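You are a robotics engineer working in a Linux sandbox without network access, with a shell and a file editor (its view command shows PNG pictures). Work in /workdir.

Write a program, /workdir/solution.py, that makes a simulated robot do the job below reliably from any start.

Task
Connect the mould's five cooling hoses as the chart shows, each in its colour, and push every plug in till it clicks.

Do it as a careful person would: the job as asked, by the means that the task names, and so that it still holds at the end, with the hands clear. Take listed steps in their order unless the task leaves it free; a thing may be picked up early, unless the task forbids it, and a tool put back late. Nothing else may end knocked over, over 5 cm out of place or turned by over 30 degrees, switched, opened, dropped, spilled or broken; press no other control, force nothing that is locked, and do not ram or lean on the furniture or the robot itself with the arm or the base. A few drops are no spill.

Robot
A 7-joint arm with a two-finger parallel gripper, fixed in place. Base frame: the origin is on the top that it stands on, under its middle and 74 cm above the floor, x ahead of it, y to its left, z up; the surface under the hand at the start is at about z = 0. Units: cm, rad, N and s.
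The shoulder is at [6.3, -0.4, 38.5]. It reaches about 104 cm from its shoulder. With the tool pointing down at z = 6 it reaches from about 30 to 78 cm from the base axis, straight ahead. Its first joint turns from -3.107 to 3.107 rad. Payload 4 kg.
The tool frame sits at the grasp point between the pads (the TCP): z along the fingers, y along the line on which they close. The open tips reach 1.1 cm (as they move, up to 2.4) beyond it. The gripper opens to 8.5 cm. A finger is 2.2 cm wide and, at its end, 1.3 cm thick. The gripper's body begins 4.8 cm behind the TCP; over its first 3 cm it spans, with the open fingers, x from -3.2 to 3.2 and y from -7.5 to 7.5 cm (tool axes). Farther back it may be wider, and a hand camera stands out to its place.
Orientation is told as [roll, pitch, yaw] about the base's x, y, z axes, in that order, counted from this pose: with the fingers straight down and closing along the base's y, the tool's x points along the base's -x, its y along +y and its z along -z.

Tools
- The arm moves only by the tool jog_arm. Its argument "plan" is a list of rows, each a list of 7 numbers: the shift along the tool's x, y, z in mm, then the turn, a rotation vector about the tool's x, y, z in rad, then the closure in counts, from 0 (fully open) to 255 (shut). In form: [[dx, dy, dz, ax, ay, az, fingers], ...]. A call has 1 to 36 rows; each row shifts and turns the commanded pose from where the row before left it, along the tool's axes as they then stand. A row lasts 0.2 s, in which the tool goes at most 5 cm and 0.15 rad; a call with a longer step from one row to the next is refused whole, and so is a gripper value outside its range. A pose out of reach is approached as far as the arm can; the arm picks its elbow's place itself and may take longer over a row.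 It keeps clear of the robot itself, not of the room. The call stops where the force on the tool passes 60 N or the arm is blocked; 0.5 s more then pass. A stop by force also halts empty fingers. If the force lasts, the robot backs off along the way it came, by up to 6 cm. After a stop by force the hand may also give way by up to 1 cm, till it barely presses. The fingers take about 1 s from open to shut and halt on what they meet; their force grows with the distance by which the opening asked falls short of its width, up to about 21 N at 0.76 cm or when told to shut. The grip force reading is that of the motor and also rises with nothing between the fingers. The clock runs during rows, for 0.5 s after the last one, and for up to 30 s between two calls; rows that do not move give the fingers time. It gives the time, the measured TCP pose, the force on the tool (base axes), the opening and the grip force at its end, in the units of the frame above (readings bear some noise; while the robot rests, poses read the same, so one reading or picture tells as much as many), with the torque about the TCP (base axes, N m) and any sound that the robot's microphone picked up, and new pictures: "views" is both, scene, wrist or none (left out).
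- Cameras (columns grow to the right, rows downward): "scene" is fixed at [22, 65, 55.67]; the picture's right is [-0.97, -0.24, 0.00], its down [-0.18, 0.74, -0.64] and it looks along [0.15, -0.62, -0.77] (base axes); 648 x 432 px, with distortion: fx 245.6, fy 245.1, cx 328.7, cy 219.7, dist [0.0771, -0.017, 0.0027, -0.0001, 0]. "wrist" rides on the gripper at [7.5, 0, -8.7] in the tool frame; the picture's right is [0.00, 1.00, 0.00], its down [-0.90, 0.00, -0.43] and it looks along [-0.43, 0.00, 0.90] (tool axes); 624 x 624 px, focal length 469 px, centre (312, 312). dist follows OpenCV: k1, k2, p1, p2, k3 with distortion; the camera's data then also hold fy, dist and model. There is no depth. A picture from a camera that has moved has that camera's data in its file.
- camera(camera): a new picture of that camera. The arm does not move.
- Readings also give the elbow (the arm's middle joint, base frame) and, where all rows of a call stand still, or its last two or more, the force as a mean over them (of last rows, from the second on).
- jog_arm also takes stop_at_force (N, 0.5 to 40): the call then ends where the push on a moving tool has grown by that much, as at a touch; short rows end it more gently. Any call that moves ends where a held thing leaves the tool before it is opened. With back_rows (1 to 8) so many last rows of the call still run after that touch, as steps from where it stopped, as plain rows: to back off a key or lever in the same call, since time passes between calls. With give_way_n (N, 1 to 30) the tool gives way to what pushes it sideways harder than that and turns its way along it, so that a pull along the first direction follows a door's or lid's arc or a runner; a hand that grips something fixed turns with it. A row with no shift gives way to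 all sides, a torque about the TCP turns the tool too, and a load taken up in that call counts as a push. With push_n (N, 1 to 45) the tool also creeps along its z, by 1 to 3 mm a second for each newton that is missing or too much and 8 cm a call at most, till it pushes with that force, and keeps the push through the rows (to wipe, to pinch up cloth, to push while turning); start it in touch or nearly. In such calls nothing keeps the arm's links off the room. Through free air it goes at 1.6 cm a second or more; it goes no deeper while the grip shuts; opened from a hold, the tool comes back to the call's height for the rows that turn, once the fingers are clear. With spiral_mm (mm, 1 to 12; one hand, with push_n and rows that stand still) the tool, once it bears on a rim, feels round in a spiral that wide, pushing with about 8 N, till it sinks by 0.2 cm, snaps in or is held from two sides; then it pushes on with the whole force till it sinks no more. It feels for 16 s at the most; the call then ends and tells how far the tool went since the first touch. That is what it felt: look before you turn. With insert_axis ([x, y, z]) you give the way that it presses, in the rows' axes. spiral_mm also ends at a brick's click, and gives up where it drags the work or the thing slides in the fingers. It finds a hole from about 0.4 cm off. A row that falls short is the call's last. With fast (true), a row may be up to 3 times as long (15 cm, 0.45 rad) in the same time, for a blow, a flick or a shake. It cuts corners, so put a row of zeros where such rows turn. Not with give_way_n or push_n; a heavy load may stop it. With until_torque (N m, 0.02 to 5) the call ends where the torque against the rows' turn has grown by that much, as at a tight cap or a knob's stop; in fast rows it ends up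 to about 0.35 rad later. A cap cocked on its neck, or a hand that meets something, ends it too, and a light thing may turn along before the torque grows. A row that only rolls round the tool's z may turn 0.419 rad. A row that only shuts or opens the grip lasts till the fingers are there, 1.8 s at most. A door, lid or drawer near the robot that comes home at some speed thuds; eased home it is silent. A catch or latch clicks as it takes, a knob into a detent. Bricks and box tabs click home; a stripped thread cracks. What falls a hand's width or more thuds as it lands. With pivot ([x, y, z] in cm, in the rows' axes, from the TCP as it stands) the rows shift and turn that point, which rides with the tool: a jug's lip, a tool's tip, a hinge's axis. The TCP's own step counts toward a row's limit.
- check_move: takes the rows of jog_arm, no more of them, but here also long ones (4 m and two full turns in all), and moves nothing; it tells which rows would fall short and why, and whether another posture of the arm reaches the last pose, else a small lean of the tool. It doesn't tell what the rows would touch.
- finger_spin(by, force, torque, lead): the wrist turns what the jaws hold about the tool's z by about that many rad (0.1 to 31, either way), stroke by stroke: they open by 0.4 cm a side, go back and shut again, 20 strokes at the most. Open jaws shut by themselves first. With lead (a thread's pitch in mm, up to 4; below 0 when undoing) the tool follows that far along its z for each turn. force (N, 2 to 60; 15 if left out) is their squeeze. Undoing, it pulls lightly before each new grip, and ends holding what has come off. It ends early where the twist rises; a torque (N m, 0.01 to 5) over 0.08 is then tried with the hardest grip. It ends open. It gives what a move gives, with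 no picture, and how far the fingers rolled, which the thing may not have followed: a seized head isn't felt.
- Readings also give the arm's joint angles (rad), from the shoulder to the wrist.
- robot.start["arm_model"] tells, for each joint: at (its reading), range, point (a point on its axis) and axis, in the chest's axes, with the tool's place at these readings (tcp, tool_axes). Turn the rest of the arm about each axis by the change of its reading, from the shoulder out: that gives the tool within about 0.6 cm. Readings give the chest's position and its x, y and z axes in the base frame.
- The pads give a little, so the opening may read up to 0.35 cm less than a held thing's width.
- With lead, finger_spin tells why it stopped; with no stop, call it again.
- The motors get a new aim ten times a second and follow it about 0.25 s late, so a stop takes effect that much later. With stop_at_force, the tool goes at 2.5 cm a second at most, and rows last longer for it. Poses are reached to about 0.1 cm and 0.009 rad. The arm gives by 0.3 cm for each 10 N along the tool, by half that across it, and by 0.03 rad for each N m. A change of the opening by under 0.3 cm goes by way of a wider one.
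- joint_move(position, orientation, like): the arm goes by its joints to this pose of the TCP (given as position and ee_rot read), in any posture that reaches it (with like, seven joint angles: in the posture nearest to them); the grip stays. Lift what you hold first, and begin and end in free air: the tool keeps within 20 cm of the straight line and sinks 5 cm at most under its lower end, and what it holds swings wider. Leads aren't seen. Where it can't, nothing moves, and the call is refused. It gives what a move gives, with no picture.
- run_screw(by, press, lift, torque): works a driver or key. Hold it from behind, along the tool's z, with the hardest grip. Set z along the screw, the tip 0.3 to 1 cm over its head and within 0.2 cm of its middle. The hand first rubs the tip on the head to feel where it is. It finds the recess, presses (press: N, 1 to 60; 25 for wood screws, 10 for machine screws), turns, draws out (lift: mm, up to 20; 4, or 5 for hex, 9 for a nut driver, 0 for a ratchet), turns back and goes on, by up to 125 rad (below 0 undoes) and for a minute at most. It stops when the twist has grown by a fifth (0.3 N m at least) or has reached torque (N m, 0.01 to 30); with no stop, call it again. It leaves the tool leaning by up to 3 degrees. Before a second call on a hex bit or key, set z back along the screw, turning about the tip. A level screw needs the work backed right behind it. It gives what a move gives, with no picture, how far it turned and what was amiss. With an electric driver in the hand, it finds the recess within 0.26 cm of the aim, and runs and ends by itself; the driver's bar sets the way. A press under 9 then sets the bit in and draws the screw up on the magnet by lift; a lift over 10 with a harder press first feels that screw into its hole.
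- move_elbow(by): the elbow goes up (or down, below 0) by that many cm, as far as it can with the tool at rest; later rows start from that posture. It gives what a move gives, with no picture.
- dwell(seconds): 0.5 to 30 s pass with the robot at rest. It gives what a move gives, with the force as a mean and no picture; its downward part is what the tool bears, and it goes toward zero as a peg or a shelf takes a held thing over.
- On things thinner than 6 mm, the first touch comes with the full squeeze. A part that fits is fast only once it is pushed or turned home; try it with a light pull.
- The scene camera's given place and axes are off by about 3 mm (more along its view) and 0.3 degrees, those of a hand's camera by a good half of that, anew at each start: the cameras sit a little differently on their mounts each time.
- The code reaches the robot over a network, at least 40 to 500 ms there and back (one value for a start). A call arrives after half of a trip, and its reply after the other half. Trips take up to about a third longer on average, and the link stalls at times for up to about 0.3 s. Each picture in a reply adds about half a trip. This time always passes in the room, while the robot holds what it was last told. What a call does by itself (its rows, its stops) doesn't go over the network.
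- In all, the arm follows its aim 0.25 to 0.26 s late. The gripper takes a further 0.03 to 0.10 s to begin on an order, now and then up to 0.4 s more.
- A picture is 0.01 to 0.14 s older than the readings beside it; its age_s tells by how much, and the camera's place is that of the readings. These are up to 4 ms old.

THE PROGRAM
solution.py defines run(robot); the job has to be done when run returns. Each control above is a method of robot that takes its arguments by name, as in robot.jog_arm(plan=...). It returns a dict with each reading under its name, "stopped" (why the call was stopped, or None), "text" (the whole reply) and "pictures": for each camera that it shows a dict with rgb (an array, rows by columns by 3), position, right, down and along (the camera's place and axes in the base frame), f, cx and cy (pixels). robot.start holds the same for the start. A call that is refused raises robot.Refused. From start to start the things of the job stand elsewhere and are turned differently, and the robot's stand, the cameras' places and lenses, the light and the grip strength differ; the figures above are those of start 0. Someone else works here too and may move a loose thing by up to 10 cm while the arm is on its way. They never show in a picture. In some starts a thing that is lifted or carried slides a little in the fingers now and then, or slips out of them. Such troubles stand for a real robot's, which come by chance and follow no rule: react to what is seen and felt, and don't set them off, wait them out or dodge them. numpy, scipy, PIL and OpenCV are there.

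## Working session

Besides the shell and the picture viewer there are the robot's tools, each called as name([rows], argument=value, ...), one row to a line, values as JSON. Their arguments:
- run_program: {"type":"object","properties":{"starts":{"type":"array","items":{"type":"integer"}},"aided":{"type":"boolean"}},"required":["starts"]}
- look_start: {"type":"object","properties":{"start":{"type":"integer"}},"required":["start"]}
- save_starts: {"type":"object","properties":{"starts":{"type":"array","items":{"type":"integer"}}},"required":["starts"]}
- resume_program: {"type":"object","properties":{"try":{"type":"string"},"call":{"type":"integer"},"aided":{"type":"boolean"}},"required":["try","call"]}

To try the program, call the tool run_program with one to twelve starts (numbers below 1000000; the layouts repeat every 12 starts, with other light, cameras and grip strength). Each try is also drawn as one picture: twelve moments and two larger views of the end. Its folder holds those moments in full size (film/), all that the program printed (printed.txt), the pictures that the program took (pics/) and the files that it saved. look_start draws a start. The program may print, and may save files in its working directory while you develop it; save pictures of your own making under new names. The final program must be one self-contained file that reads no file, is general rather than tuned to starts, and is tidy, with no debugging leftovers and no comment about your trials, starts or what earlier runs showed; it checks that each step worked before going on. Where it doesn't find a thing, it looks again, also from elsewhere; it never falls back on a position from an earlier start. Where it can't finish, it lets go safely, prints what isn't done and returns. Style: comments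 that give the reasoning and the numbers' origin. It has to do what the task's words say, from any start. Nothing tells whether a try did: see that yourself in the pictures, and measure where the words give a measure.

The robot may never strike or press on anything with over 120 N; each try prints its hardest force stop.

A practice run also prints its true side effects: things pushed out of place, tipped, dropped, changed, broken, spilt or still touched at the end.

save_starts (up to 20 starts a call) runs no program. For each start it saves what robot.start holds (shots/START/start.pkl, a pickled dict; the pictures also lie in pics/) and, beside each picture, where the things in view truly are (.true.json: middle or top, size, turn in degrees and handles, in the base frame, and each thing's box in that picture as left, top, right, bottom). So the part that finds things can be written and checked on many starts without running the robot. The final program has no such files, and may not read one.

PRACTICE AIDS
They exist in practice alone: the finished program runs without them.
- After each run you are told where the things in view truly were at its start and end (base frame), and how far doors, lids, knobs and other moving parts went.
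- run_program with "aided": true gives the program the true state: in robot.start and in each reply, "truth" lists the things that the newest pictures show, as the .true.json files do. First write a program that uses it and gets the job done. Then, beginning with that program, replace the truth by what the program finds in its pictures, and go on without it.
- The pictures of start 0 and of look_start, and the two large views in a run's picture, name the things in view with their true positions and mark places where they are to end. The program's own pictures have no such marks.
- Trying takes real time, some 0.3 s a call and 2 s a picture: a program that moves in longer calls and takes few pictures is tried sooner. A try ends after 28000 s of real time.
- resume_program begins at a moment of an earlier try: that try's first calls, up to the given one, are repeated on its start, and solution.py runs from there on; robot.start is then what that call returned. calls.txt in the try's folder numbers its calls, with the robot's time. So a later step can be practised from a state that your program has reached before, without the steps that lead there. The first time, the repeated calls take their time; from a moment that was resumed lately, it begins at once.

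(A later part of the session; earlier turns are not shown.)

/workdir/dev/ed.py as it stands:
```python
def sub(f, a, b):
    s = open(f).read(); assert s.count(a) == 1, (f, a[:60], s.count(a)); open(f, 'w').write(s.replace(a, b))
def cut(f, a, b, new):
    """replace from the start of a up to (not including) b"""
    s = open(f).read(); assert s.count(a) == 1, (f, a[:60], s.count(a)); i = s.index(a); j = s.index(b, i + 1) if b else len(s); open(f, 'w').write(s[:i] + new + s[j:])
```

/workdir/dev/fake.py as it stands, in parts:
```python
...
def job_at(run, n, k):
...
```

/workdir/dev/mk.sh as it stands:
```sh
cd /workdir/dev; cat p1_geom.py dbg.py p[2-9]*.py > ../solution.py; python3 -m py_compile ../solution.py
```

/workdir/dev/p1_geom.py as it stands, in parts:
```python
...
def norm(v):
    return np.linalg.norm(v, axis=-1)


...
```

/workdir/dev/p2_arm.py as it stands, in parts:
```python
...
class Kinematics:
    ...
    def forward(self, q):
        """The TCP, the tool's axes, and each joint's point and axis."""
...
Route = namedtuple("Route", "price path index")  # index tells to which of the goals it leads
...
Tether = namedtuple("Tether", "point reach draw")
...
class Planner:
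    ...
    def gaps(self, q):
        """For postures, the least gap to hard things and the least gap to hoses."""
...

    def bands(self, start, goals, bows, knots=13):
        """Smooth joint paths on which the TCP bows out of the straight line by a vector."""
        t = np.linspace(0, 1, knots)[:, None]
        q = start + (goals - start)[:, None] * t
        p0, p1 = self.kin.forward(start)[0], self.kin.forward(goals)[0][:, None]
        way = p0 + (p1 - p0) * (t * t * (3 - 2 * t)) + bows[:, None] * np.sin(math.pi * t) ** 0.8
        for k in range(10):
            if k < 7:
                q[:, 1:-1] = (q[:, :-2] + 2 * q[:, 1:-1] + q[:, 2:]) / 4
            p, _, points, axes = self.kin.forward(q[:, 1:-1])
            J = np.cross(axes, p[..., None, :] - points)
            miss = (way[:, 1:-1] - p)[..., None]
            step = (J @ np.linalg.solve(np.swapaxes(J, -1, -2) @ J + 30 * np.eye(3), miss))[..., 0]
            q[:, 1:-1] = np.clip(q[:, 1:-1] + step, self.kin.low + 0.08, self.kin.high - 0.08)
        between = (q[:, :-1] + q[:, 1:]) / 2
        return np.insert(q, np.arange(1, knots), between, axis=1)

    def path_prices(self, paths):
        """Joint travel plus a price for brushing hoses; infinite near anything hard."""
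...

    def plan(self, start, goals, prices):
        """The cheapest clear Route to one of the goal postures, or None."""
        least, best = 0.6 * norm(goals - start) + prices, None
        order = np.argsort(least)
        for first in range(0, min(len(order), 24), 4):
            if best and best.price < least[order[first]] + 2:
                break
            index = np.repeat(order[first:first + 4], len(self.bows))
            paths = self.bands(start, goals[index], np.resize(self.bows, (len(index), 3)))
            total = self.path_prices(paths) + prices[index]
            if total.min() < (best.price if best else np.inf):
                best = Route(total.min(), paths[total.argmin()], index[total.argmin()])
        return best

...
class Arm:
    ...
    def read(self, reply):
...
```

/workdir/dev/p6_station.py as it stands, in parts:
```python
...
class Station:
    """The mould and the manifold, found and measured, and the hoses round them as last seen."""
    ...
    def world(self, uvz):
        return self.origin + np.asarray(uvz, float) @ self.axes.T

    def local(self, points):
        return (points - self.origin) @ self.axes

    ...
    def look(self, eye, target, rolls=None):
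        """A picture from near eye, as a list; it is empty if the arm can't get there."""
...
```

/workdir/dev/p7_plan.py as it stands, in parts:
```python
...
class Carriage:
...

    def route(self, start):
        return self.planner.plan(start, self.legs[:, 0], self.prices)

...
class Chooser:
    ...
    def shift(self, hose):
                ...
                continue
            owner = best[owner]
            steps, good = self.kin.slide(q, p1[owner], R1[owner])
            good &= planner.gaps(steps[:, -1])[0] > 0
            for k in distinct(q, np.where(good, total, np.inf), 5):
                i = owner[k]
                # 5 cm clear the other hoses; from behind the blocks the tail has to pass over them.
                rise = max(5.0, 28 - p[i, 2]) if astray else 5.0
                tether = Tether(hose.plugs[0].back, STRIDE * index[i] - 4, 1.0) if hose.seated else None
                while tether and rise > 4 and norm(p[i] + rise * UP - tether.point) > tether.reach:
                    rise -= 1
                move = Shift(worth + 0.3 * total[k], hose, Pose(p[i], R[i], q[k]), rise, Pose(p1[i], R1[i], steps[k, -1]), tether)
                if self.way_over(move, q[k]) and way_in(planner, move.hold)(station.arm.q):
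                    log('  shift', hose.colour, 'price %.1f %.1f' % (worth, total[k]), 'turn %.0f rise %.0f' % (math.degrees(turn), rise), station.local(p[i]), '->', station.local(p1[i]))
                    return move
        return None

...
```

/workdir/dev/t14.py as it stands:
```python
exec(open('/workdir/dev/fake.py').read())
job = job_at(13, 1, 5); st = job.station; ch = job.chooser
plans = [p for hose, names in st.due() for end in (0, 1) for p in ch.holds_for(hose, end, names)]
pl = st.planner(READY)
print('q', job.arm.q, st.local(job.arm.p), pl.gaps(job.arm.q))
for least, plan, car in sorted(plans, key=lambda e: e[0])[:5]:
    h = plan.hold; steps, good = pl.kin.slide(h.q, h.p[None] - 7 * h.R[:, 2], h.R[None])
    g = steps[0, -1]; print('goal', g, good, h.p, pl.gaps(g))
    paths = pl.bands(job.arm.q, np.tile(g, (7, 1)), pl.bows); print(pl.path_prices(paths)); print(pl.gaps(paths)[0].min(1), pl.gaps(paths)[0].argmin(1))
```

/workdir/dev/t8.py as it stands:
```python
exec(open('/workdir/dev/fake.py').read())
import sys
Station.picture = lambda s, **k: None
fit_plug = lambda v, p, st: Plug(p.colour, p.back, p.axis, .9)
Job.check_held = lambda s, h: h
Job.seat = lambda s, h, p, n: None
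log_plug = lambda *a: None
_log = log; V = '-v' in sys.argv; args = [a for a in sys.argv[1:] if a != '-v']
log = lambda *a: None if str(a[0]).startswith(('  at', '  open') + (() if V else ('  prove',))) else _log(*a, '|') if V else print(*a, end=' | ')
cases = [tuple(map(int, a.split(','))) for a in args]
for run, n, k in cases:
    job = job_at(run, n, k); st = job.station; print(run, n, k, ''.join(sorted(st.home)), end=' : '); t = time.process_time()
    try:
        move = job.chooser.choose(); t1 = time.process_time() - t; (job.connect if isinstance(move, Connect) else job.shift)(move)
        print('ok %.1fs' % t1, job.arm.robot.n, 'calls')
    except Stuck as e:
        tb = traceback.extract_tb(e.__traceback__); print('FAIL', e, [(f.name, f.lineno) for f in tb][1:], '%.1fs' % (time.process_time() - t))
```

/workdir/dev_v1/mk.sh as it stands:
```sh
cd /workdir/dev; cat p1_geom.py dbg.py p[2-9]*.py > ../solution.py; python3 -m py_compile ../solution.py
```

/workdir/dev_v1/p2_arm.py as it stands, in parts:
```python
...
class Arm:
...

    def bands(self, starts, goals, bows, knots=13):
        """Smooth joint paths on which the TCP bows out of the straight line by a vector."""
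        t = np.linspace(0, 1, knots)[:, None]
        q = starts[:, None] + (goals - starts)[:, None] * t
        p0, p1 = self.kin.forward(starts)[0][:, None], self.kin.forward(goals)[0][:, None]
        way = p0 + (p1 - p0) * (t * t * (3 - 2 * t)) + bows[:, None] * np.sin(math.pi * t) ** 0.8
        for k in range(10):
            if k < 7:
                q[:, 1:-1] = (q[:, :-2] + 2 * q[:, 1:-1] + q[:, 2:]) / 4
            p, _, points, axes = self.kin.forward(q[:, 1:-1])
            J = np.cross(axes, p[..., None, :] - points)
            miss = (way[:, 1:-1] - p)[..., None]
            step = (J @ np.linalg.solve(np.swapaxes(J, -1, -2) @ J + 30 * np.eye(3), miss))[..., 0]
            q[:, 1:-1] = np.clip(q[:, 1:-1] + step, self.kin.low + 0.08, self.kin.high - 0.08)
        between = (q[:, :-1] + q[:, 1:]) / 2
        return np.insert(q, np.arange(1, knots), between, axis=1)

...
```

```bash
cd /workdir/dev; python3 - <<'EOF'
from ed import *
cut('p2_arm.py', "    def bands(self, start, goals, bows, knots=13):", "        way = p0 +", '''    def bands(self, starts, goals, bows, knots=13):
        """Smooth joint paths on which the TCP bows out of the straight line by a vector."""
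        t, starts = np.linspace(0, 1, knots)[:, None], np.broadcast_to(starts, goals.shape)
        q = starts[:, None] + (goals - starts)[:, None] * t
        p0, p1 = self.kin.forward(starts)[0][:, None], self.kin.forward(goals)[0][:, None]
''')
cut('p2_arm.py', "    def plan(self, start, goals, prices):", "    def route(self", '''    def direct(self, start, goals):
        index = np.repeat(np.arange(len(goals)), len(self.bows))
        return self.bands(start, goals[index], np.resize(self.bows, (len(index), 3))), index

    def roundabout(self, start, goals):
        """Paths by way of postures with the wrist 75 cm up and 55 cm out, where it can turn freely."""
        index = np.repeat(np.arange(len(goals)), 5)
        high = goals[index] * [1, 0, 0, 0, 1, 1, 1] + [0, 0.65, 0, 0.8, 0, 0, 0]
        high[:, 0] = np.clip(high[:, 0] + np.resize([-1, -0.5, 0, 0.5, 1], len(index)), -3, 3)
        bows = np.tile(self.bows[1], (len(index), 1))
        return np.concatenate([self.bands(start, high, bows), self.bands(high, goals[index], bows)[:, 1:]], 1), index

    def plan(self, start, goals, prices):
        """The cheapest clear Route to one of the goal postures, or None."""
        least, best = 0.6 * norm(goals - start) + prices, None
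        order = np.argsort(least)[:24]
        for kind in (self.direct,) if self.tether or self.held else (self.direct, self.roundabout):
            for first in range(0, len(order), 4):
                some = order[first:first + 4]
                if best and best.price < least[some[0]] + (2 if kind == self.direct else 6):
                    break
                paths, index = kind(start, goals[some])
                total = self.path_prices(paths) + prices[some[index]]
                if total.min() < (best.price if best else np.inf):
                    best = Route(total.min(), paths[total.argmin()], some[index[total.argmin()]])
        return best

''')
sub('p7_plan.py', '''if hose.seated else None
                while tether and rise > 4''', '''if hose.seated else Tether(p[i], np.inf, 0.0)
                while rise > 4''')
sub('p2_arm.py', "if self.tether or self.held else", "if self.tether else")
EOF
OMP_NUM_THREADS=1 python3 t8.py -v 13,1,5; for n in 2 3 4 7; do ls ../runs/013_start$n/survey*.pkl | wc -l; done
(OMP_NUM_THREADS=1 python3 t8.py $(for k in 2 3 4 5 6 7 8 9 10 11 12 13 14; do echo 13,2,$k; done) $(for k in 2 3 4 5 6 7 8 9 10 11 12; do echo 13,7,$k; done) > /tmp/a.txt 2>&1 &
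OMP_NUM_THREADS=1 python3 t8.py $(for k in 2 3 4 5 6 7 8 9 10 11 12 13 14; do echo 13,3,$k; done) $(for k in 2 3 4 5 6 7 8 9 10 11 12; do echo 13,6,$k; done) > /tmp/b.txt 2>&1; wait); cut -c1-200 /tmp/a.txt /tmp/b.txt
```

```text
13 1 5  :   prove blue 1 B least 5.0 risk 1.0 total 5.0 |
  prove blue 1 B least 5.4 risk 1.0 total 14.0 |
  prove blue 1 B least 5.9 risk 1.5 total 7.1 |
  prove blue 1 B least 6.2 risk 1.8 total 6.2 |
  prove blue 1 B least 6.2 risk 1.8 total 6.5 |
  prove blue 0 3 least 6.8 risk 1.2 total 6.9 |
  prove blue 1 B least 6.9 risk 1.3 total 6.9 |
  prove blue 1 B least 6.9 risk 1.6 total 6.9 |
  prove blue 1 B least 7.1 risk 1.4 total 7.9 |
  prove blue 0 3 least 7.2 risk 1.5 total 7.2 |
  prove blue 0 3 least 7.3 risk 1.5 total 7.4 |
CONNECT blue 0 3 price 7.4 risk 1.5 lean 45 |
  side 90 fall 142 |
ok 11.7s 20 calls
80
64
58
53
13 2 2 5 :   shift red price 1.1 0.9 turn 22 rise 5 [30.73 10.63  2.57] -> [23.04 23.24  2.8 ] | SHIFT red | ok 2.2s 12 calls
13 2 3 5 : CONNECT red 1 D price 1.8 risk 0.4 lean 45 |   side 90 fall 0 | ok 1.0s 17 calls
13 2 4 5D : CONNECT blue 0 B price 2.8 risk 0.1 lean 45 |   side 105 fall 39 | ok 5.6s 17 calls
13 2 5 5BD : CONNECT blue 1 3 price 4.5 risk 1.4 lean 25 |   side 105 fall -180 | ok 0.6s 20 calls
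13 2 6 35BD : CONNECT red 0 2 price 4.5 risk 0.5 lean 35 |   side 105 fall 147 | ok 2.8s 17 calls
13 2 7 235BD : CONNECT red 1 C price 2.1 risk 0.7 lean 35 |   side 90 fall -10 | ok 1.1s 15 calls
13 2 8 235BCD : CONNECT blue 0 A price 2.3 risk 0.1 lean 45 |   side 105 fall 33 | ok 2.6s 16 calls
13 2 9 235BCD : CONNECT blue 0 A price 2.3 risk 0.1 lean 45 |   side 105 fall 33 | ok 3.5s 17 calls
13 2 10 2356BCD : CONNECT blue 1 A price 1.5 risk 0.3 lean 35 |   side 90 fall 0 | ok 1.1s 15 calls
13 2 11 2356ABCD :   shift black price 0.4 0.8 turn 0 rise 5 [-14.74   8.31   2.72] -> [-12.92  17.01   3.02] | SHIFT black | ok 3.0s 15 calls
13 2 12 2356ABCD : CONNECT black 0 1 price 2.2 risk 0.1 lean 45 |   side 135 fall 52 | ok 2.8s 18 calls
13 2 13 2356ABCD : FAIL the next hose isn't to be seen [('choose', 118)] 0.0s
13 2 14 2356ABCD : FAIL the next hose isn't to be seen [('choose', 118)] 0.0s
13 7 2 3 : CONNECT blue 1 B price 1.1 risk 0.3 lean 45 |   side 90 fall 0 | ok 1.0s 18 calls
13 7 3 3 : CONNECT blue 1 B price 1.4 risk 0.1 lean 45 |   side 75 fall 0 | ok 0.5s 17 calls
13 7 4 3B : CONNECT red 0 D price 8.3 risk 2.0 lean 45 |   side 105 fall 23 | ok 4.0s 16 calls
13 7 5 3B : CONNECT red 1 5 price 6.5 risk 2.4 lean 45 |   side 90 fall 156 | ok 5.3s 19 calls
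13 7 6 35B : CONNECT red 1 D price 2.2 risk 0.4 lean 45 |   side 75 fall 0 | ok 1.2s 19 calls
13 7 7 35BD : CONNECT red 0 C price 9.1 risk 3.0 lean 45 |   side 105 fall 15 | ok 2.3s 15 calls
13 7 8 35BD : CONNECT red 0 C price 7.3 risk 2.6 lean 45 |   side 105 fall 15 | ok 2.5s 18 calls
13 7 9 35BD :   shift red price 0.2 3.7 turn -14 rise 5 [-40.95   8.63   2.73] -> [-37.18  24.52   3.01] | SHIFT red | ok 7.2s 14 calls
13 7 10 35BD : CONNECT red 0 C price 7.3 risk 2.6 lean 45 |   side 105 fall 15 | ok 2.8s 22 calls
13 7 11 35BD : CONNECT red 1 2 price 7.4 risk 1.8 lean 35 |   side 105 fall 164 | ok 2.5s 20 calls
13 7 12 235BD :   shift red price 0.4 1.5 turn -15 rise 5 [-32.83   7.62   3.08] -> [-28.72  17.37   3.08] | SHIFT red | ok 3.4s 14 calls
13 3 2 3 : CONNECT blue 1 B price 1.2 risk 0.3 lean 45 |   side 90 fall -0 | ok 1.0s 16 calls
13 3 3 3B : CONNECT red 0 5 price 5.3 risk 1.2 lean 45 |   side 135 fall 40 | ok 6.7s 28 calls
13 3 4 35B :   shift red price 2.0 0.9 turn 13 rise 5 [29.79 16.76  2.57] -> [24.27 24.44  2.8 ] | SHIFT red | ok 2.8s 14 calls
13 3 5 35B : CONNECT red 1 D price 1.5 risk 0.3 lean 45 |   side 90 fall 0 | ok 0.6s 19 calls
13 3 6 35BD : CONNECT red 1 C price 2.6 risk 0.4 lean 45 |   side 90 fall 19 | ok 3.2s 15 calls
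13 3 7 35BCD : CONNECT red 1 2 price 1.9 risk 0.2 lean 45 |   side 90 fall 170 | ok 0.5s 19 calls
13 3 8 235BCD : CONNECT blue 1 A price 6.8 risk 2.0 lean 35 |   side 90 fall 9 | ok 1.2s 16 calls
13 3 9 2356BCD : FAIL no plug can be reached [('choose', 118)] 3.8s
13 3 10 2356BCD :   shift blue price 0.7 0.6 turn 36 rise 4 [-11.04  14.03  53.01] -> [-30.22  19.4    4.27] | SHIFT blue | ok 3.0s 17 calls
13 3 11 2356BCD : FAIL no plug can be reached [('choose', 118)] 3.3s
13 3 12 2356BCD :   shift blue price 0.2 0.8 turn -12 rise 4 [-26.68   0.92  52.6 ] -> [-38.42   7.95   3.5 ] | SHIFT blue | ok 3.2s 16 calls
13 3 13 2356BCD :   shift blue price 0.2 1.2 turn -11 rise 4 [-25.8    1.21  50.74] -> [-35.81   7.48   3.98] | SHIFT blue | ok 2.4s 19 calls
13 3 14 2356BCD : FAIL no plug can be reached [('choose', 118)] 3.0s
13 6 2 3 : CONNECT blue 1 B price 1.8 risk 0.0 lean 45 |   side 90 fall 0 | ok 1.2s 23 calls
13 6 3 3 : CONNECT blue 1 B price 1.6 risk 0.3 lean 45 |   side 90 fall 0 | ok 1.0s 17 calls
13 6 4 3 : CONNECT blue 1 B price 1.6 risk 0.3 lean 45 |   side 90 fall 0 | ok 0.9s 17 calls
13 6 5 3 : CONNECT blue 1 B price 1.6 risk 0.3 lean 45 |   side 90 fall 0 | ok 0.9s 17 calls
13 6 6 3 : CONNECT blue 1 B price 1.8 risk 0.4 lean 45 |   side 90 fall 0 | ok 1.0s 17 calls
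13 6 7 3 : CONNECT blue 1 B price 2.1 risk 0.3 lean 35 |   side 90 fall 0 | ok 0.6s 16 calls
13 6 8 3B : CONNECT red 0 D price 3.9 risk 0.8 lean 45 |   side 90 fall 33 | ok 4.8s 18 calls
13 6 9 3B : CONNECT red 0 D price 3.5 risk 0.3 lean 45 |   side 90 fall 31 | ok 4.9s 17 calls
13 6 10 3B : CONNECT red 1 D price 6.5 risk 3.3 lean 35 |   side 105 fall 30 | ok 4.9s 25 calls
13 6 11 3B : CONNECT red 1 D price 7.1 risk 3.1 lean 55 |   side 90 fall 30 | ok 4.4s 17 calls
13 6 12 3B : CONNECT red 1 5 price 10.2 risk 2.4 lean 45 |   side 75 fall 153 | ok 3.2s 25 calls
```

```bash
cd /workdir/dev; cat >> t14.py <<'EOF'
    paths, _ = pl.roundabout(job.arm.q, g[None]); print('round', pl.path_prices(paths), pl.gaps(paths)[0].min(1), pl.gaps(paths)[0].argmin(1))
print(job.arm.kin.forward(job.arm.q)[2][[3,5]])
EOF
OMP_NUM_THREADS=1 python3 t14.py | grep -v '^\[.*inf\|^goal'; OMP_NUM_THREADS=1 python3 t8.py -v 13,7,4 13,7,7
```

```text
q [ 1.38  0.8  -0.59  0.96 -2.78 -1.82 -1.84] [-22.18  25.47  36.18] (np.float64(2.0187034606933594), np.float64(3.0))
[ -1.53  -5.97 -10.58 -13.9   -1.51  -0.12 -12.32] [ 8  8  9  9  8  4 10]
round [inf inf inf inf inf] [-16.52  -6.94  -7.63  -9.43 -12.9 ] [24  8  8  8  9]
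[ -8.36  -8.18 -10.02 -13.03  -6.46  -3.81  -9.92] [18 18  8  8 10  4  6]
round [inf inf inf inf inf] [ -4.97  -7.37 -11.14 -13.8  -15.31] [ 8  8 10 12 13]
[ -7.56  -7.23  -8.3  -10.24  -4.15  -3.05  -9.37] [18 17  8  8  4  4  6]
round [inf inf inf inf inf] [-13.48  -4.8   -7.    -9.87 -12.9 ] [18  6  8  8  9]
[ -2.64  -7.14 -12.74 -15.03  -2.21  -0.38 -12.86] [10 10 10  9  8  4 10]
round [inf inf inf inf inf] [-20.83  -4.56  -4.73  -7.14 -11.59] [24  8  8  8 11]
[ -3.37  -7.22 -11.03 -14.    -3.9   -2.07 -13.17] [ 8 10 10  9  8  8  9]
round [inf inf inf inf inf] [ -6.12  -6.55  -8.68 -12.51 -15.27] [ 8  8  9  9 22]
[[12.27 29.32 68.02]
 [ 2.94 59.23 65.33]]
13 7 4 3B :   prove red 0 D least 8.2 risk 2.0 total 8.3 |
CONNECT red 0 D price 8.3 risk 2.0 lean 45 |
  side 105 fall 23 |
ok 3.6s 16 calls
13 7 7 35BD :   prove red 0 C least 9.1 risk 3.0 total 9.1 |
CONNECT red 0 C price 9.1 risk 3.0 lean 45 |
  side 105 fall 15 |
ok 2.2s 15 calls
```

```bash
cd /workdir/dev; python3 - <<'EOF'
from ed import *
cut('p2_arm.py', "        high = goals[index] * [1, 0", "    def plan(self", '''        raised = np.tile([0, 0.65, 0, 0.8], (len(index), 1))
        raised[:, 0] = np.clip(goals[index, 0] + np.resize([-1, -0.5, 0, 0.5, 1], len(index)), -3, 3)
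        starts = np.tile(start, (len(index), 1))
        corners = [starts, np.c_[raised, starts[:, 4:]], np.c_[raised, goals[index, 4:]], goals[index]]
        legs = [np.linspace(a, b, 15, axis=1)[:, 1:] for a, b in zip(corners, corners[1:])]
        return np.concatenate([starts[:, None], *legs], 1), index

''')
EOF
OMP_NUM_THREADS=1 python3 t14.py | grep '^round'; OMP_NUM_THREADS=1 python3 t8.py 13,1,5
cat > t15.py <<'EOF'
exec(open('/workdir/dev/fake.py').read())
# all survey looks reachable from one another?
Station.picture = lambda s, **k: 1
for n in (1,2,3,4,5,6,7,8,9,11):
    job = job_at(13, n, 1); st = job.station; t = time.process_time(); out = []
    for eye, target in st.VIEWS + st.MORE_VIEWS + st.VIEWS[::-1]:
        n0 = job.arm.robot.n; v = st.look(st.world(eye), st.world(target)); e = st.local(job.arm.p + job.arm.R @ st.mount.place)
        out.append('%d/%.0f' % (job.arm.robot.n - n0, norm(e - eye)) if v else 'NO')
    print(n, out, '%.1fs' % (time.process_time() - t))
EOF
OMP_NUM_THREADS=1 python3 t15.py
```

```text
round [ inf  inf 4.85  inf  inf] [-20.72  -9.56   2.02  -2.95 -12.02] [21 17  0 14 14]
round [ inf 4.43  inf  inf  inf] [-11.15   2.02  -2.8  -11.91 -12.51] [17  0 14 14  9]
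round [  inf   inf 14.47   inf   inf] [-18.63   0.38   1.74  -7.52 -12.92] [17 17 11 14 12]
round [inf inf 4.7 inf inf] [-21.22 -14.1    2.02  -2.15 -11.37] [20 18  0 14 14]
round [  inf  4.82 14.55   inf   inf] [-18.47   2.02   1.75  -7.5  -12.92] [18  0 11 14 12]
13 1 5  : CONNECT blue 1 B price 5.0 risk 1.0 lean 45 |   side 120 fall 37 | ok 8.1s 17 calls
1 ['1/0', '2/0', '1/0', '3/0', '1/7', '2/0', '3/7', '1/7', '1/0', '2/0', '2/0'] 2.0s
2 ['1/0', '2/0', '2/0', '2/7', '1/7', '2/0', '4/0', '5/7', '1/0', '2/0', '2/0'] 1.9s
3 ['3/0', '3/0', '2/0', '3/0', '1/7', '2/0', '2/0', '3/0', '1/0', '2/0', '2/0'] 2.1s
4 ['1/0', '2/0', '1/0', '3/7', '2/7', '1/0', '3/0', '3/7', '2/0', '2/0', '2/7'] 1.5s
5 ['1/0', '3/0', '2/0', '3/0', '2/0', '3/0', '2/0', '3/7', '2/0', '2/0', '3/0'] 2.1s
6 ['3/0', '2/0', '2/0', '3/0', '1/0', '3/0', '3/7', '3/0', '1/0', '3/0', '2/0'] 1.3s
7 ['1/0', '2/0', '1/0', '3/7', '2/7', '2/0', '3/0', '3/7', '2/0', '2/0', '2/7'] 1.2s
8 ['1/0', '2/0', '2/0', '3/0', '1/0', '3/0', '4/0', '3/0', '1/0', '1/0', '3/0'] 1.2s
9 ['6/0', '2/0', '2/0', '1/0', '1/7', '2/0', '3/0', '3/0', '1/0', '2/0', '2/0'] 1.2s
11 ['2/0', '1/0', '2/0', '2/0', '1/0', '3/0', '2/0', '2/0', '1/0', '2/0', '2/0'] 1.7s
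```

```bash
cd /workdir; sh dev/mk.sh
python3 -c "
import ast,sys
s=open('solution.py').read(); ast.parse(s); print(len(s.splitlines()))"; python3 -m pyflakes solution.py 2>/dev/null | head
```

```text
1844
```

run_program(starts=[12,13,14,15,16,17,18,19,20,21,22,23])

```text
start 12: the program ran to its end; ended at 1225 s after 575 calls; force stops 0; side effects: none; picture: runs/015_start12/film.png
truly, at the start (base frame, cm): blue hose middle [38.4, 35.4, 0.8]; hose plug middle [61.6, 36.7, 0.8], turned 137.0 degrees; hose plug middle [16.4, 28.3, 1.5], turned -86.0 degrees; red hose middle [34.2, 33.9, 0.5]; hose plug middle [61.7, 32.8, 0.8], turned 160.0 degrees; hose plug middle [6.9, 36.7, 0.8], turned 174.0 degrees; blue hose middle [31.4, 28.6, 0.5]; hose plug middle [54.9, 28.8, 0.8], turned 7.0 degrees; hose plug middle [7.9, 28.9, 0.8], turned -7.0 degrees; black hose middle [36.4, 19.0, 0.5]; hose plug middle [51.9, 18.6, 0.8], turned 5.0 degrees; hose plug middle [20.9, 20.1, 0.8], turned -5.0 degrees; red hose middle [40.8, 21.1, 0.5]; hose plug middle [68.2, 17.8, 0.8], turned 143.0 degrees; hose plug middle [13.5, 24.3, 0.8], turned 180.0 degrees; hose chart middle [62.0, -6.5, 13.3], turned 178.0 degrees
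truly, at the end (base frame, cm): blue hose middle [38.4, 7.8, 21.8]; hose plug middle [50.5, 8.2, 11.6], turned -120.0 degrees; hose plug middle [27.8, 8.2, 9.1], turned 41.0 degrees; red hose middle [33.1, 7.7, 24.0]; hose plug middle [44.5, 8.2, 11.6], turned 30.0 degrees; hose plug middle [22.2, 8.2, 9.1], turned 105.0 degrees; blue hose middle [35.4, 13.7, 22.4]; hose plug middle [44.5, 13.8, 11.6], turned -106.0 degrees; hose plug middle [27.8, 13.9, 9.1], turned 80.0 degrees; black hose middle [53.0, 14.2, 20.1]; hose plug middle [50.5, 13.8, 11.6], turned 93.0 degrees; hose plug middle [55.5, 13.8, 11.6], turned 15.0 degrees; red hose middle [38.8, 10.8, 22.2]; hose plug middle [55.5, 8.2, 11.6], turned 30.0 degrees; hose plug middle [22.2, 13.8, 9.1], turned 90.0 degrees
Looking again: the fingers didn't close on what they were to take.

start 13: the program ran to its end; ended at 1219 s after 546 calls; force stops 0; side effects: none; picture: runs/015_start13/film.png
truly, at the start (base frame, cm): blue hose middle [23.8, 63.5, 0.5]; hose plug middle [42.3, 77.9, 0.8], turned -151.0 degrees; hose plug middle [5.2, 49.3, 0.8], turned -151.0 degrees; red hose middle [15.7, 47.2, 1.0]; hose plug middle [25.4, 72.5, 1.0], turned -101.0 degrees; hose plug middle [0.8, 24.4, 0.8], turned 46.0 degrees; blue hose middle [19.8, 58.2, 0.8]; hose plug middle [32.3, 78.0, 0.8], turned 38.0 degrees; hose plug middle [6.1, 39.2, 0.8], turned 47.0 degrees; black hose middle [26.1, 48.1, 0.5]; hose plug middle [36.0, 60.0, 0.8], turned 113.0 degrees; hose plug middle [15.9, 36.4, 0.8], turned 47.0 degrees; red hose middle [21.1, 48.5, 0.7]; hose plug middle [41.6, 66.7, 0.8], turned 47.0 degrees; hose plug middle [-0.9, 32.0, 0.8], turned 39.0 degrees; hose chart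 middle [63.1, 45.4, 13.3], turned -122.0 degrees
truly, at the end (base frame, cm): blue hose middle [32.7, 37.1, 21.8]; hose plug middle [40.6, 45.0, 11.6], turned 79.0 degrees; hose plug middle [24.5, 29.0, 9.1], turned 150.0 degrees; red hose middle [30.5, 38.4, 22.3]; hose plug middle [44.0, 48.6, 11.6], turned 10.0 degrees; hose plug middle [16.6, 29.0, 9.1], turned 151.0 degrees; blue hose middle [26.4, 38.3, 22.4]; hose plug middle [32.3, 44.8, 11.6], turned 9.0 degrees; hose plug middle [20.5, 33.0, 9.1], turned 150.0 degrees; black hose middle [38.5, 51.0, 20.2]; hose plug middle [36.5, 49.0, 11.6], turned -25.0 degrees; hose plug middle [40.2, 52.5, 11.6], turned -178.0 degrees; red hose middle [29.2, 32.1, 24.0]; hose plug middle [36.3, 40.8, 11.6], turned 72.0 degrees; hose plug middle [20.5, 25.0, 9.1], turned 150.0 degrees

start 14: the program ran to its end; ended at 1098 s after 520 calls; force stops 0; side effects: none; picture: runs/015_start14/film.png
truly, at the start (base frame, cm): blue hose middle [52.5, 45.8, 0.5]; hose plug middle [76.0, 46.8, 0.8], turned 178.0 degrees; hose plug middle [29.0, 45.2, 0.8], turned -167.0 degrees; red hose middle [56.5, 37.5, 0.5]; hose plug middle [83.6, 32.7, 0.8], turned 67.0 degrees; hose plug middle [29.3, 40.2, 0.8], turned 21.0 degrees; blue hose middle [45.4, 34.9, 0.7]; hose plug middle [68.5, 38.9, 0.8], turned -175.0 degrees; hose plug middle [22.3, 31.1, 0.8], turned -14.0 degrees; black hose middle [47.2, 29.4, 0.5]; hose plug middle [62.7, 29.3, 0.8], turned 0.0 degrees; hose plug middle [31.7, 29.4, 0.8], turned 1.0 degrees; red hose middle [55.9, 32.5, 0.7]; hose plug middle [83.3, 30.8, 0.8], turned 80.0 degrees; hose plug middle [28.7, 36.1, 0.8], turned 169.0 degrees
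truly, at the end (base frame, cm): blue hose middle [45.9, 23.5, 22.4]; hose plug middle [54.5, 23.8, 11.6], turned -21.0 degrees; hose plug middle [37.8, 23.8, 9.1], turned 105.0 degrees; red hose middle [48.4, 20.9, 22.2]; hose plug middle [65.5, 18.3, 11.6], turned -75.0 degrees; hose plug middle [32.2, 23.8, 9.1], turned -30.0 degrees; blue hose middle [49.0, 17.9, 21.8]; hose plug middle [60.5, 18.3, 11.7], turned -16.0 degrees; hose plug middle [37.8, 18.2, 9.1], turned 121.0 degrees; black hose middle [63.0, 24.2, 20.0]; hose plug middle [60.5, 23.8, 11.6], turned 61.0 degrees; hose plug middle [65.5, 23.8, 11.6], turned 15.0 degrees; red hose middle [42.7, 18.6, 23.9]; hose plug middle [54.5, 18.2, 11.6], turned 64.0 degrees; hose plug middle [32.2, 18.2, 9.1], turned 8.0 degrees

start 15: the program ran to its end; ended at 1125 s after 590 calls; force stops 0; side effects: none; picture: runs/015_start15/film.png
truly, at the start (base frame, cm): blue hose middle [28.1, 44.4, 0.5]; hose plug middle [44.6, 61.1, 0.8], turned -139.0 degrees; hose plug middle [11.3, 27.9, 0.8], turned -124.0 degrees; red hose middle [39.0, 48.6, 0.5]; hose plug middle [59.1, 67.5, 0.8], turned -151.0 degrees; hose plug middle [18.6, 30.2, 0.8], turned -135.0 degrees; blue hose middle [38.0, 29.4, 0.5]; hose plug middle [55.4, 45.2, 0.8], turned 58.0 degrees; hose plug middle [20.3, 13.9, 0.8], turned -87.0 degrees; black hose middle [46.3, 38.2, 1.0]; hose plug middle [54.8, 51.1, 0.8], turned 50.0 degrees; hose plug middle [36.4, 26.3, 0.9], turned -132.0 degrees; red hose middle [45.4, 43.7, 0.5]; hose plug middle [63.8, 64.1, 0.8], turned 123.0 degrees; hose plug middle [26.4, 23.8, 0.8], turned 61.0 degrees
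truly, at the end (base frame, cm): blue hose middle [49.8, 25.8, 21.8]; hose plug middle [58.2, 34.4, 11.6], turned -61.0 degrees; hose plug middle [42.2, 18.4, 9.1], turned 27.0 degrees; red hose middle [45.3, 23.1, 24.0]; hose plug middle [38.2, 14.4, 9.1], turned 77.0 degrees; hose plug middle [54.0, 30.2, 11.6], turned -180.0 degrees; blue hose middle [43.5, 27.9, 22.3]; hose plug middle [50.0, 34.2, 11.6], turned 134.0 degrees; hose plug middle [38.2, 22.3, 9.1], turned 137.0 degrees; black hose middle [56.2, 40.4, 20.1]; hose plug middle [54.2, 38.4, 11.6], turned 7.0 degrees; hose plug middle [57.8, 41.9, 11.6], turned 166.0 degrees; red hose middle [47.8, 27.5, 22.2]; hose plug middle [61.7, 38.0, 11.6], turned -44.0 degrees; hose plug middle [34.2, 18.4, 9.1], turned 75.0 degrees
Looking again: the fingers didn't close on what they were to take.

start 16: the program ran to its end; ended at 1016 s after 477 calls; force stops 0; side effects: none; picture: runs/015_start16/film.png
truly, at the start (base frame, cm): blue hose middle [19.0, 61.3, 0.5]; hose plug middle [35.5, 78.1, 0.8], turned -139.0 degrees; hose plug middle [2.3, 44.8, 0.8], turned -124.0 degrees; red hose middle [16.8, 53.9, 0.5]; hose plug middle [36.1, 73.5, 0.8], turned -146.0 degrees; hose plug middle [-2.8, 34.6, 0.8], turned -133.0 degrees; blue hose middle [29.4, 55.4, 0.8]; hose plug middle [48.2, 69.3, 0.8], turned 42.0 degrees; hose plug middle [9.8, 42.5, 0.8], turned 39.0 degrees; black hose middle [30.0, 52.9, 0.5]; hose plug middle [38.7, 65.7, 0.8], turned 61.0 degrees; hose plug middle [20.1, 40.9, 0.8], turned 46.0 degrees; red hose middle [26.9, 54.0, 0.5]; hose plug middle [45.1, 74.6, 0.8], turned 55.0 degrees; hose plug middle [8.5, 33.7, 0.8], turned 34.0 degrees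; hose chart middle [62.1, 40.9, 13.3], turned -149.0 degrees
truly, at the end (base frame, cm): blue hose middle [35.9, 40.2, 21.8]; hose plug middle [44.0, 48.6, 11.6], turned 76.0 degrees; hose plug middle [28.0, 32.5, 9.1], turned 136.0 degrees; red hose middle [33.9, 34.6, 23.7]; hose plug middle [39.8, 44.3, 11.6], turned 15.0 degrees; hose plug middle [24.0, 28.6, 9.1], turned 165.0 degrees; blue hose middle [29.9, 42.1, 22.4]; hose plug middle [35.8, 48.3, 11.6], turned 5.0 degrees; hose plug middle [24.1, 36.5, 9.1], turned 148.0 degrees; black hose middle [42.0, 54.5, 20.1]; hose plug middle [40.1, 52.5, 11.6], turned -24.0 degrees; hose plug middle [43.7, 56.0, 11.6], turned -178.0 degrees; red hose middle [32.8, 43.2, 21.9]; hose plug middle [47.6, 52.1, 11.6], turned -31.0 degrees; hose plug middle [20.1, 32.5, 9.1], turned 2.0 degrees
Looking again: the fingers didn't close on what they were to take.

start 17: the program ran to its end; ended at 1218 s after 603 calls; force stops 0; side effects: none; picture: runs/015_start17/film.png
truly, at the start (base frame, cm): blue hose middle [26.7, 48.5, 0.5]; hose plug middle [43.1, 65.3, 0.8], turned -139.0 degrees; hose plug middle [10.0, 32.0, 0.8], turned -124.0 degrees; red hose middle [35.0, 39.4, 1.0]; hose plug middle [49.5, 62.7, 0.8], turned 52.0 degrees; hose plug middle [18.7, 17.4, 0.8], turned 48.0 degrees; blue hose middle [40.5, 42.3, 0.7]; hose plug middle [59.3, 56.1, 0.8], turned 87.0 degrees; hose plug middle [19.3, 32.6, 0.8], turned 18.0 degrees; black hose middle [41.0, 39.2, 1.0]; hose plug middle [51.2, 51.0, 0.8], turned 142.0 degrees; hose plug middle [30.8, 27.6, 0.8], turned -44.0 degrees; red hose middle [37.4, 41.2, 0.5]; hose plug middle [56.3, 61.0, 0.8], turned 87.0 degrees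; hose plug middle [16.1, 23.9, 0.8], turned 28.0 degrees; hose chart middle [77.6, 39.8, 13.3], turned -117.0 degrees
truly, at the end (base frame, cm): blue hose middle [42.9, 25.7, 21.8]; hose plug middle [51.1, 34.4, 11.6], turned -60.0 degrees; hose plug middle [35.1, 18.4, 9.1], turned 109.0 degrees; red hose middle [38.8, 22.1, 24.1]; hose plug middle [46.8, 30.3, 11.6], turned 15.0 degrees; hose plug middle [31.1, 14.4, 9.1], turned 142.0 degrees; blue hose middle [36.4, 29.1, 22.2]; hose plug middle [31.1, 22.4, 9.1], turned -36.0 degrees; hose plug middle [43.0, 34.1, 11.6], turned 135.0 degrees; black hose middle [48.6, 40.4, 20.1]; hose plug middle [47.1, 38.4, 11.6], turned -120.0 degrees; hose plug middle [50.8, 41.9, 11.6], turned -60.0 degrees; red hose middle [40.4, 29.1, 22.2]; hose plug middle [54.6, 38.0, 11.6], turned -59.0 degrees; hose plug middle [27.2, 18.4, 9.1], turned -119.0 degrees
Looking again: something is in the fingers' way.
Looking again: something is in the fingers' way.

start 18: the program ran to its end; ended at 1014 s after 497 calls; force stops 0; side effects: none; picture: runs/015_start18/film.png
truly, at the start (base frame, cm): blue hose middle [13.8, 48.6, 0.5]; hose plug middle [29.7, 65.9, 0.8], turned -137.0 degrees; hose plug middle [-2.4, 31.5, 0.8], turned -121.0 degrees; red hose middle [12.8, 43.4, 0.5]; hose plug middle [31.9, 63.2, 0.8], turned -150.0 degrees; hose plug middle [-6.7, 24.0, 0.8], turned -132.0 degrees; blue hose middle [17.0, 42.4, 0.5]; hose plug middle [33.5, 59.2, 0.8], turned 62.0 degrees; hose plug middle [0.2, 25.9, 0.8], turned -117.0 degrees; black hose middle [22.4, 41.2, 1.0]; hose plug middle [34.7, 50.4, 0.8], turned 37.0 degrees; hose plug middle [8.4, 34.7, 1.4], turned 137.0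 degrees; red hose middle [24.8, 44.4, 0.5]; hose plug middle [42.5, 65.4, 0.8], turned -163.0 degrees; hose plug middle [7.0, 23.4, 0.8], turned -116.0 degrees; hose chart middle [70.4, 46.5, 13.3], turned -115.0 degrees
truly, at the end (base frame, cm): blue hose middle [26.2, 31.8, 22.4]; hose plug middle [32.3, 37.7, 11.6], turned 11.0 degrees; hose plug middle [20.5, 25.9, 9.1], turned 135.0 degrees; red hose middle [28.5, 25.3, 24.0]; hose plug middle [36.3, 33.7, 11.6], turned 60.0 degrees; hose plug middle [20.5, 17.9, 9.1], turned 136.0 degrees; blue hose middle [32.3, 29.2, 21.8]; hose plug middle [40.5, 38.0, 11.6], turned -61.0 degrees; hose plug middle [24.5, 22.0, 9.1], turned 89.0 degrees; black hose middle [40.5, 45.3, 18.9]; hose plug middle [36.6, 42.0, 11.6], turned -82.0 degrees; hose plug middle [40.0, 45.4, 11.6], turned 152.0 degrees; red hose middle [32.6, 35.4, 15.4]; hose plug middle [44.1, 41.5, 11.6], turned -61.0 degrees; hose plug middle [16.6, 22.0, 9.1], turned 3.0 degrees
Looking again: the plug lies too tight.

start 19: the program ran to its end; ended at 976 s after 478 calls; force stops 0; side effects: none; picture: runs/015_start19/film.png
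truly, at the start (base frame, cm): blue hose middle [23.3, 64.5, 0.5]; hose plug middle [40.4, 80.6, 0.8], turned -142.0 degrees; hose plug middle [5.9, 48.7, 0.8], turned -122.0 degrees; red hose middle [18.7, 47.5, 0.9]; hose plug middle [41.6, 61.4, 1.1], turned 170.0 degrees; hose plug middle [0.0, 27.7, 0.8], turned -42.0 degrees; blue hose middle [20.5, 51.3, 0.8]; hose plug middle [37.6, 67.2, 0.8], turned 64.0 degrees; hose plug middle [1.5, 37.7, 0.8], turned 61.0 degrees; black hose middle [26.5, 47.5, 0.5]; hose plug middle [37.0, 58.8, 0.8], turned -89.0 degrees; hose plug middle [15.7, 36.3, 0.8], turned 46.0 degrees; red hose middle [23.8, 47.9, 0.5]; hose plug middle [41.3, 69.2, 0.8], turned 93.0 degrees; hose plug middle [6.0, 26.9, 0.8], turned 11.0 degrees
truly, at the end (base frame, cm): blue hose middle [36.5, 39.9, 21.8]; hose plug middle [44.1, 48.6, 11.6], turned 0.0 degrees; hose plug middle [28.0, 32.5, 9.1], turned 165.0 degrees; red hose middle [28.5, 35.9, 22.5]; hose plug middle [39.8, 44.3, 11.6], turned 101.0 degrees; hose plug middle [24.0, 28.6, 9.1], turned 151.0 degrees; blue hose middle [29.1, 40.7, 21.9]; hose plug middle [35.9, 48.3, 11.6], turned -52.0 degrees; hose plug middle [24.0, 36.5, 9.1], turned 125.0 degrees; black hose middle [41.5, 54.6, 20.0]; hose plug middle [40.1, 52.6, 11.6], turned 137.0 degrees; hose plug middle [43.7, 56.1, 11.6], turned 60.0 degrees; red hose middle [35.4, 43.2, 21.7]; hose plug middle [47.6, 52.1, 11.6], turned -36.0 degrees; hose plug middle [20.1, 32.5, 9.1], turned -127.0 degrees

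start 20: the program ran to its end; ended at 1029 s after 491 calls; force stops 0; side effects: none; picture: runs/015_start20/film.png
truly, at the start (base frame, cm): blue hose middle [53.8, -23.5, 0.5]; hose plug middle [69.5, -40.8, 0.8], turned 123.0 degrees; hose plug middle [39.9, -4.7, 0.8], turned 125.0 degrees; red hose middle [42.0, -13.3, 0.7]; hose plug middle [64.9, -27.7, 0.8], turned 157.0 degrees; hose plug middle [23.5, 6.6, 0.8], turned -157.0 degrees; blue hose middle [36.6, -13.9, 0.5]; hose plug middle [54.4, -29.4, 0.8], turned 134.0 degrees; hose plug middle [19.1, 1.8, 0.8], turned 151.0 degrees; black hose middle [36.9, -22.7, 0.9]; hose plug middle [46.1, -35.2, 0.8], turned -59.0 degrees; hose plug middle [26.9, -10.9, 0.9], turned 133.0 degrees; red hose middle [36.7, -21.1, 0.5]; hose plug middle [57.4, -38.8, 0.8], turned 119.0 degrees; hose plug middle [14.6, -4.9, 0.8], turned 173.0 degrees; hose chart middle [36.5, -63.2, 13.3], turned 124.0 degrees
truly, at the end (base frame, cm): blue hose middle [29.2, -32.2, 21.8]; hose plug middle [38.0, -40.5, 11.6], turned -165.0 degrees; hose plug middle [21.9, -24.5, 9.1], turned -16.0 degrees; red hose middle [25.0, -27.9, 24.0]; hose plug middle [33.7, -36.3, 11.6], turned -161.0 degrees; hose plug middle [18.0, -20.5, 9.1], turned -30.0 degrees; blue hose middle [32.6, -24.7, 22.2]; hose plug middle [37.8, -32.3, 11.7], turned -150.0 degrees; hose plug middle [25.9, -20.5, 9.1], turned -53.0 degrees; black hose middle [41.5, -40.3, 18.6]; hose plug middle [45.5, -40.1, 11.6], turned -151.0 degrees; hose plug middle [41.9, -36.5, 11.6], turned 12.0 degrees; red hose middle [33.3, -29.9, 18.3]; hose plug middle [41.5, -44.1, 11.6], turned -38.0 degrees; hose plug middle [21.9, -16.5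, 9.1], turned 45.0 degrees

start 21: the program ran to its end; ended at 1364 s after 729 calls; force stops 2, the hardest at 77 N; side effects: none; picture: runs/015_start21/film.png
truly, at the start (base frame, cm): blue hose middle [61.3, -32.3, 0.5]; hose plug middle [79.1, -47.7, 0.8], turned 134.0 degrees; hose plug middle [43.8, -16.6, 0.8], turned 151.0 degrees; red hose middle [46.8, -21.4, 0.5]; hose plug middle [65.6, -41.4, 0.8], turned 118.0 degrees; hose plug middle [28.4, -1.0, 0.8], turned 136.0 degrees; blue hose middle [41.9, -30.3, 0.5]; hose plug middle [61.5, -43.2, 0.8], turned 142.0 degrees; hose plug middle [22.4, -17.1, 0.8], turned 159.0 degrees; black hose middle [48.2, -43.7, 0.5]; hose plug middle [57.7, -56.1, 0.8], turned -108.0 degrees; hose plug middle [39.1, -31.1, 0.8], turned -59.0 degrees; red hose middle [48.6, -30.6, 0.5]; hose plug middle [69.6, -48.4, 0.8], turned 125.0 degrees; hose plug middle [28.0, -12.4, 0.8], turned 142.0 degrees
truly, at the end (base frame, cm): blue hose middle [36.0, -36.5, 22.2]; hose plug middle [29.4, -31.1, 9.1], turned -132.0 degrees; hose plug middle [41.2, -42.9, 11.6], turned 76.0 degrees; red hose middle [34.8, -40.7, 22.3]; hose plug middle [45.1, -54.7, 11.6], turned -136.0 degrees; hose plug middle [25.5, -27.1, 9.1], turned -15.0 degrees; blue hose middle [32.8, -43.6, 21.8]; hose plug middle [41.5, -51.1, 11.6], turned -75.0 degrees; hose plug middle [25.5, -35.1, 9.1], turned 61.0 degrees; black hose middle [47.7, -44.1, 0.7]; hose plug middle [57.7, -56.1, 0.8], turned -143.0 degrees; hose plug middle [37.8, -32.2, 0.8], turned 38.0 degrees; red hose middle [29.1, -38.8, 24.0]; hose plug middle [37.3, -46.8, 11.6], turned -16.0 degrees; hose plug middle [21.5, -31.1, 9.1], turned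 45.0 degrees
Looking again: the lift was stopped: stopped in row 5: the force on the tool changed by as much as was asked; the commanded pose now lies on the row's line, as far along as the tool got.
Looking again: the fingers didn't close on what they were to take.
Looking again: the arm was stopped: the held thing left the tool; the commanded pose is now the measured one.
Looking again: the fingers didn't close on what they were to take.
Looking again: the lift was stopped: stopped in row 4: the force on the tool changed by as much as was asked; the commanded pose now lies on the row's line, as far along as the tool got.
Looking again: the fingers didn't close on what they were to take.
Looking again: the arm was stopped: the force on the tool passed its limit at 77 N (the readings are from after the stop); the commanded pose is now the measured one.
Looking again: the arm was stopped: the held thing left the tool; the commanded pose is now the measured one.
Looking again: the lift was stopped: stopped in row 4: the force on the tool changed by as much as was asked; the commanded pose now lies on the row's line, as far along as the tool got.
Giving up: the work doesn't get on.
Not done: the black hose from 4 to 1.

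start 22: the program ran to its end; ended at 1141 s after 568 calls; force stops 0; side effects: none; picture: runs/015_start22/film.png
truly, at the start (base frame, cm): blue hose middle [61.9, 25.0, 0.5]; hose plug middle [85.4, 25.2, 0.8], turned 176.0 degrees; hose plug middle [38.4, 25.2, 0.8], turned -169.0 degrees; red hose middle [43.7, 22.2, 0.5]; hose plug middle [71.2, 21.9, 0.8], turned 166.0 degrees; hose plug middle [16.2, 23.1, 0.8], turned -179.0 degrees; blue hose middle [47.0, 18.0, 0.5]; hose plug middle [70.5, 18.2, 0.8], turned 176.0 degrees; hose plug middle [23.5, 18.2, 0.8], turned -170.0 degrees; black hose middle [59.5, 13.1, 0.5]; hose plug middle [74.9, 14.7, 0.8], turned 9.0 degrees; hose plug middle [44.0, 12.4, 0.8], turned -2.0 degrees; red hose middle [49.5, 11.2, 0.5]; hose plug middle [76.9, 12.8, 0.8], turned 166.0 degrees; hose plug middle [22.0, 11.1, 0.8], turned 176.0 degrees; hose chart middle [83.8, -24.6, 13.3], turned 163.0 degrees
truly, at the end (base frame, cm): blue hose middle [46.4, 4.8, 22.2]; hose plug middle [37.8, 3.9, 9.1], turned -77.0 degrees; hose plug middle [54.5, 3.8, 11.6], turned 120.0 degrees; red hose middle [42.6, -1.6, 24.0]; hose plug middle [54.5, -1.8, 11.6], turned -105.0 degrees; hose plug middle [32.2, -1.8, 9.1], turned 30.0 degrees; blue hose middle [48.5, -2.3, 21.8]; hose plug middle [60.5, -1.8, 11.6], turned -106.0 degrees; hose plug middle [37.8, -1.8, 9.1], turned 64.0 degrees; black hose middle [63.3, 3.5, 20.2]; hose plug middle [60.5, 3.8, 11.6], turned -30.0 degrees; hose plug middle [65.5, 3.8, 11.6], turned 38.0 degrees; red hose middle [48.9, 0.8, 22.2]; hose plug middle [65.5, -1.8, 11.6], turned 29.0 degrees; hose plug middle [32.2, 3.8, 9.1], turned 106.0 degrees
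Looking again: the fingers didn't close on what they were to take.

start 23: the program ran to its end; ended at 1596 s after 708 calls; force stops 0; side effects: none; picture: runs/015_start23/film.png
truly, at the start (base frame, cm): blue hose middle [56.6, -10.0, 0.5]; hose plug middle [33.0, -10.0, 0.8], turned -4.0 degrees; hose plug middle [80.1, -10.4, 0.8], turned 10.0 degrees; red hose middle [52.4, 3.2, 0.5]; hose plug middle [24.9, 3.4, 0.8], turned -25.0 degrees; hose plug middle [79.8, 3.8, 0.8], turned -3.0 degrees; blue hose middle [46.1, 7.3, 5.9]; hose plug middle [60.5, -7.6, 0.9], turned 57.0 degrees; black hose middle [53.4, 6.4, 0.5]; hose plug middle [37.9, 7.1, 0.8], turned 179.0 degrees; hose plug middle [68.9, 5.5, 0.8], turned 176.0 degrees; red hose middle [45.3, -1.2, 0.5]; hose plug middle [18.6, -6.8, 0.8], turned 2.0 degrees; hose plug middle [72.6, 0.2, 0.8], turned 4.0 degrees
truly, at the end (base frame, cm): blue hose middle [56.2, 17.6, 21.8]; hose plug middle [44.5, 16.8, 11.6], turned 151.0 degrees; hose plug middle [67.2, 16.8, 9.1], turned -75.0 degrees; red hose middle [62.5, 16.9, 24.0]; hose plug middle [50.5, 16.8, 11.6], turned 73.0 degrees; hose plug middle [72.8, 16.8, 9.1], turned -150.0 degrees; blue hose middle [60.0, 11.6, 22.2]; hose plug middle [50.5, 11.2, 11.6], turned 121.0 degrees; hose plug middle [67.3, 11.1, 9.1], turned -109.0 degrees; black hose middle [41.7, 11.0, 20.1]; hose plug middle [44.5, 11.1, 11.6], turned 116.0 degrees; hose plug middle [39.5, 11.2, 11.6], turned -45.0 degrees; red hose middle [55.7, 13.1, 22.2]; hose plug middle [39.5, 16.8, 11.6], turned 149.0 degrees; hose plug middle [72.8, 11.2, 9.1], turned -82.0 degrees
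Looking again: the plug didn't click in socket 3.
Looking again: something is in the fingers' way.
Looking again: something is in the fingers' way.
Looking again: something is in the fingers' way.
Looking again: something is in the fingers' way.
```

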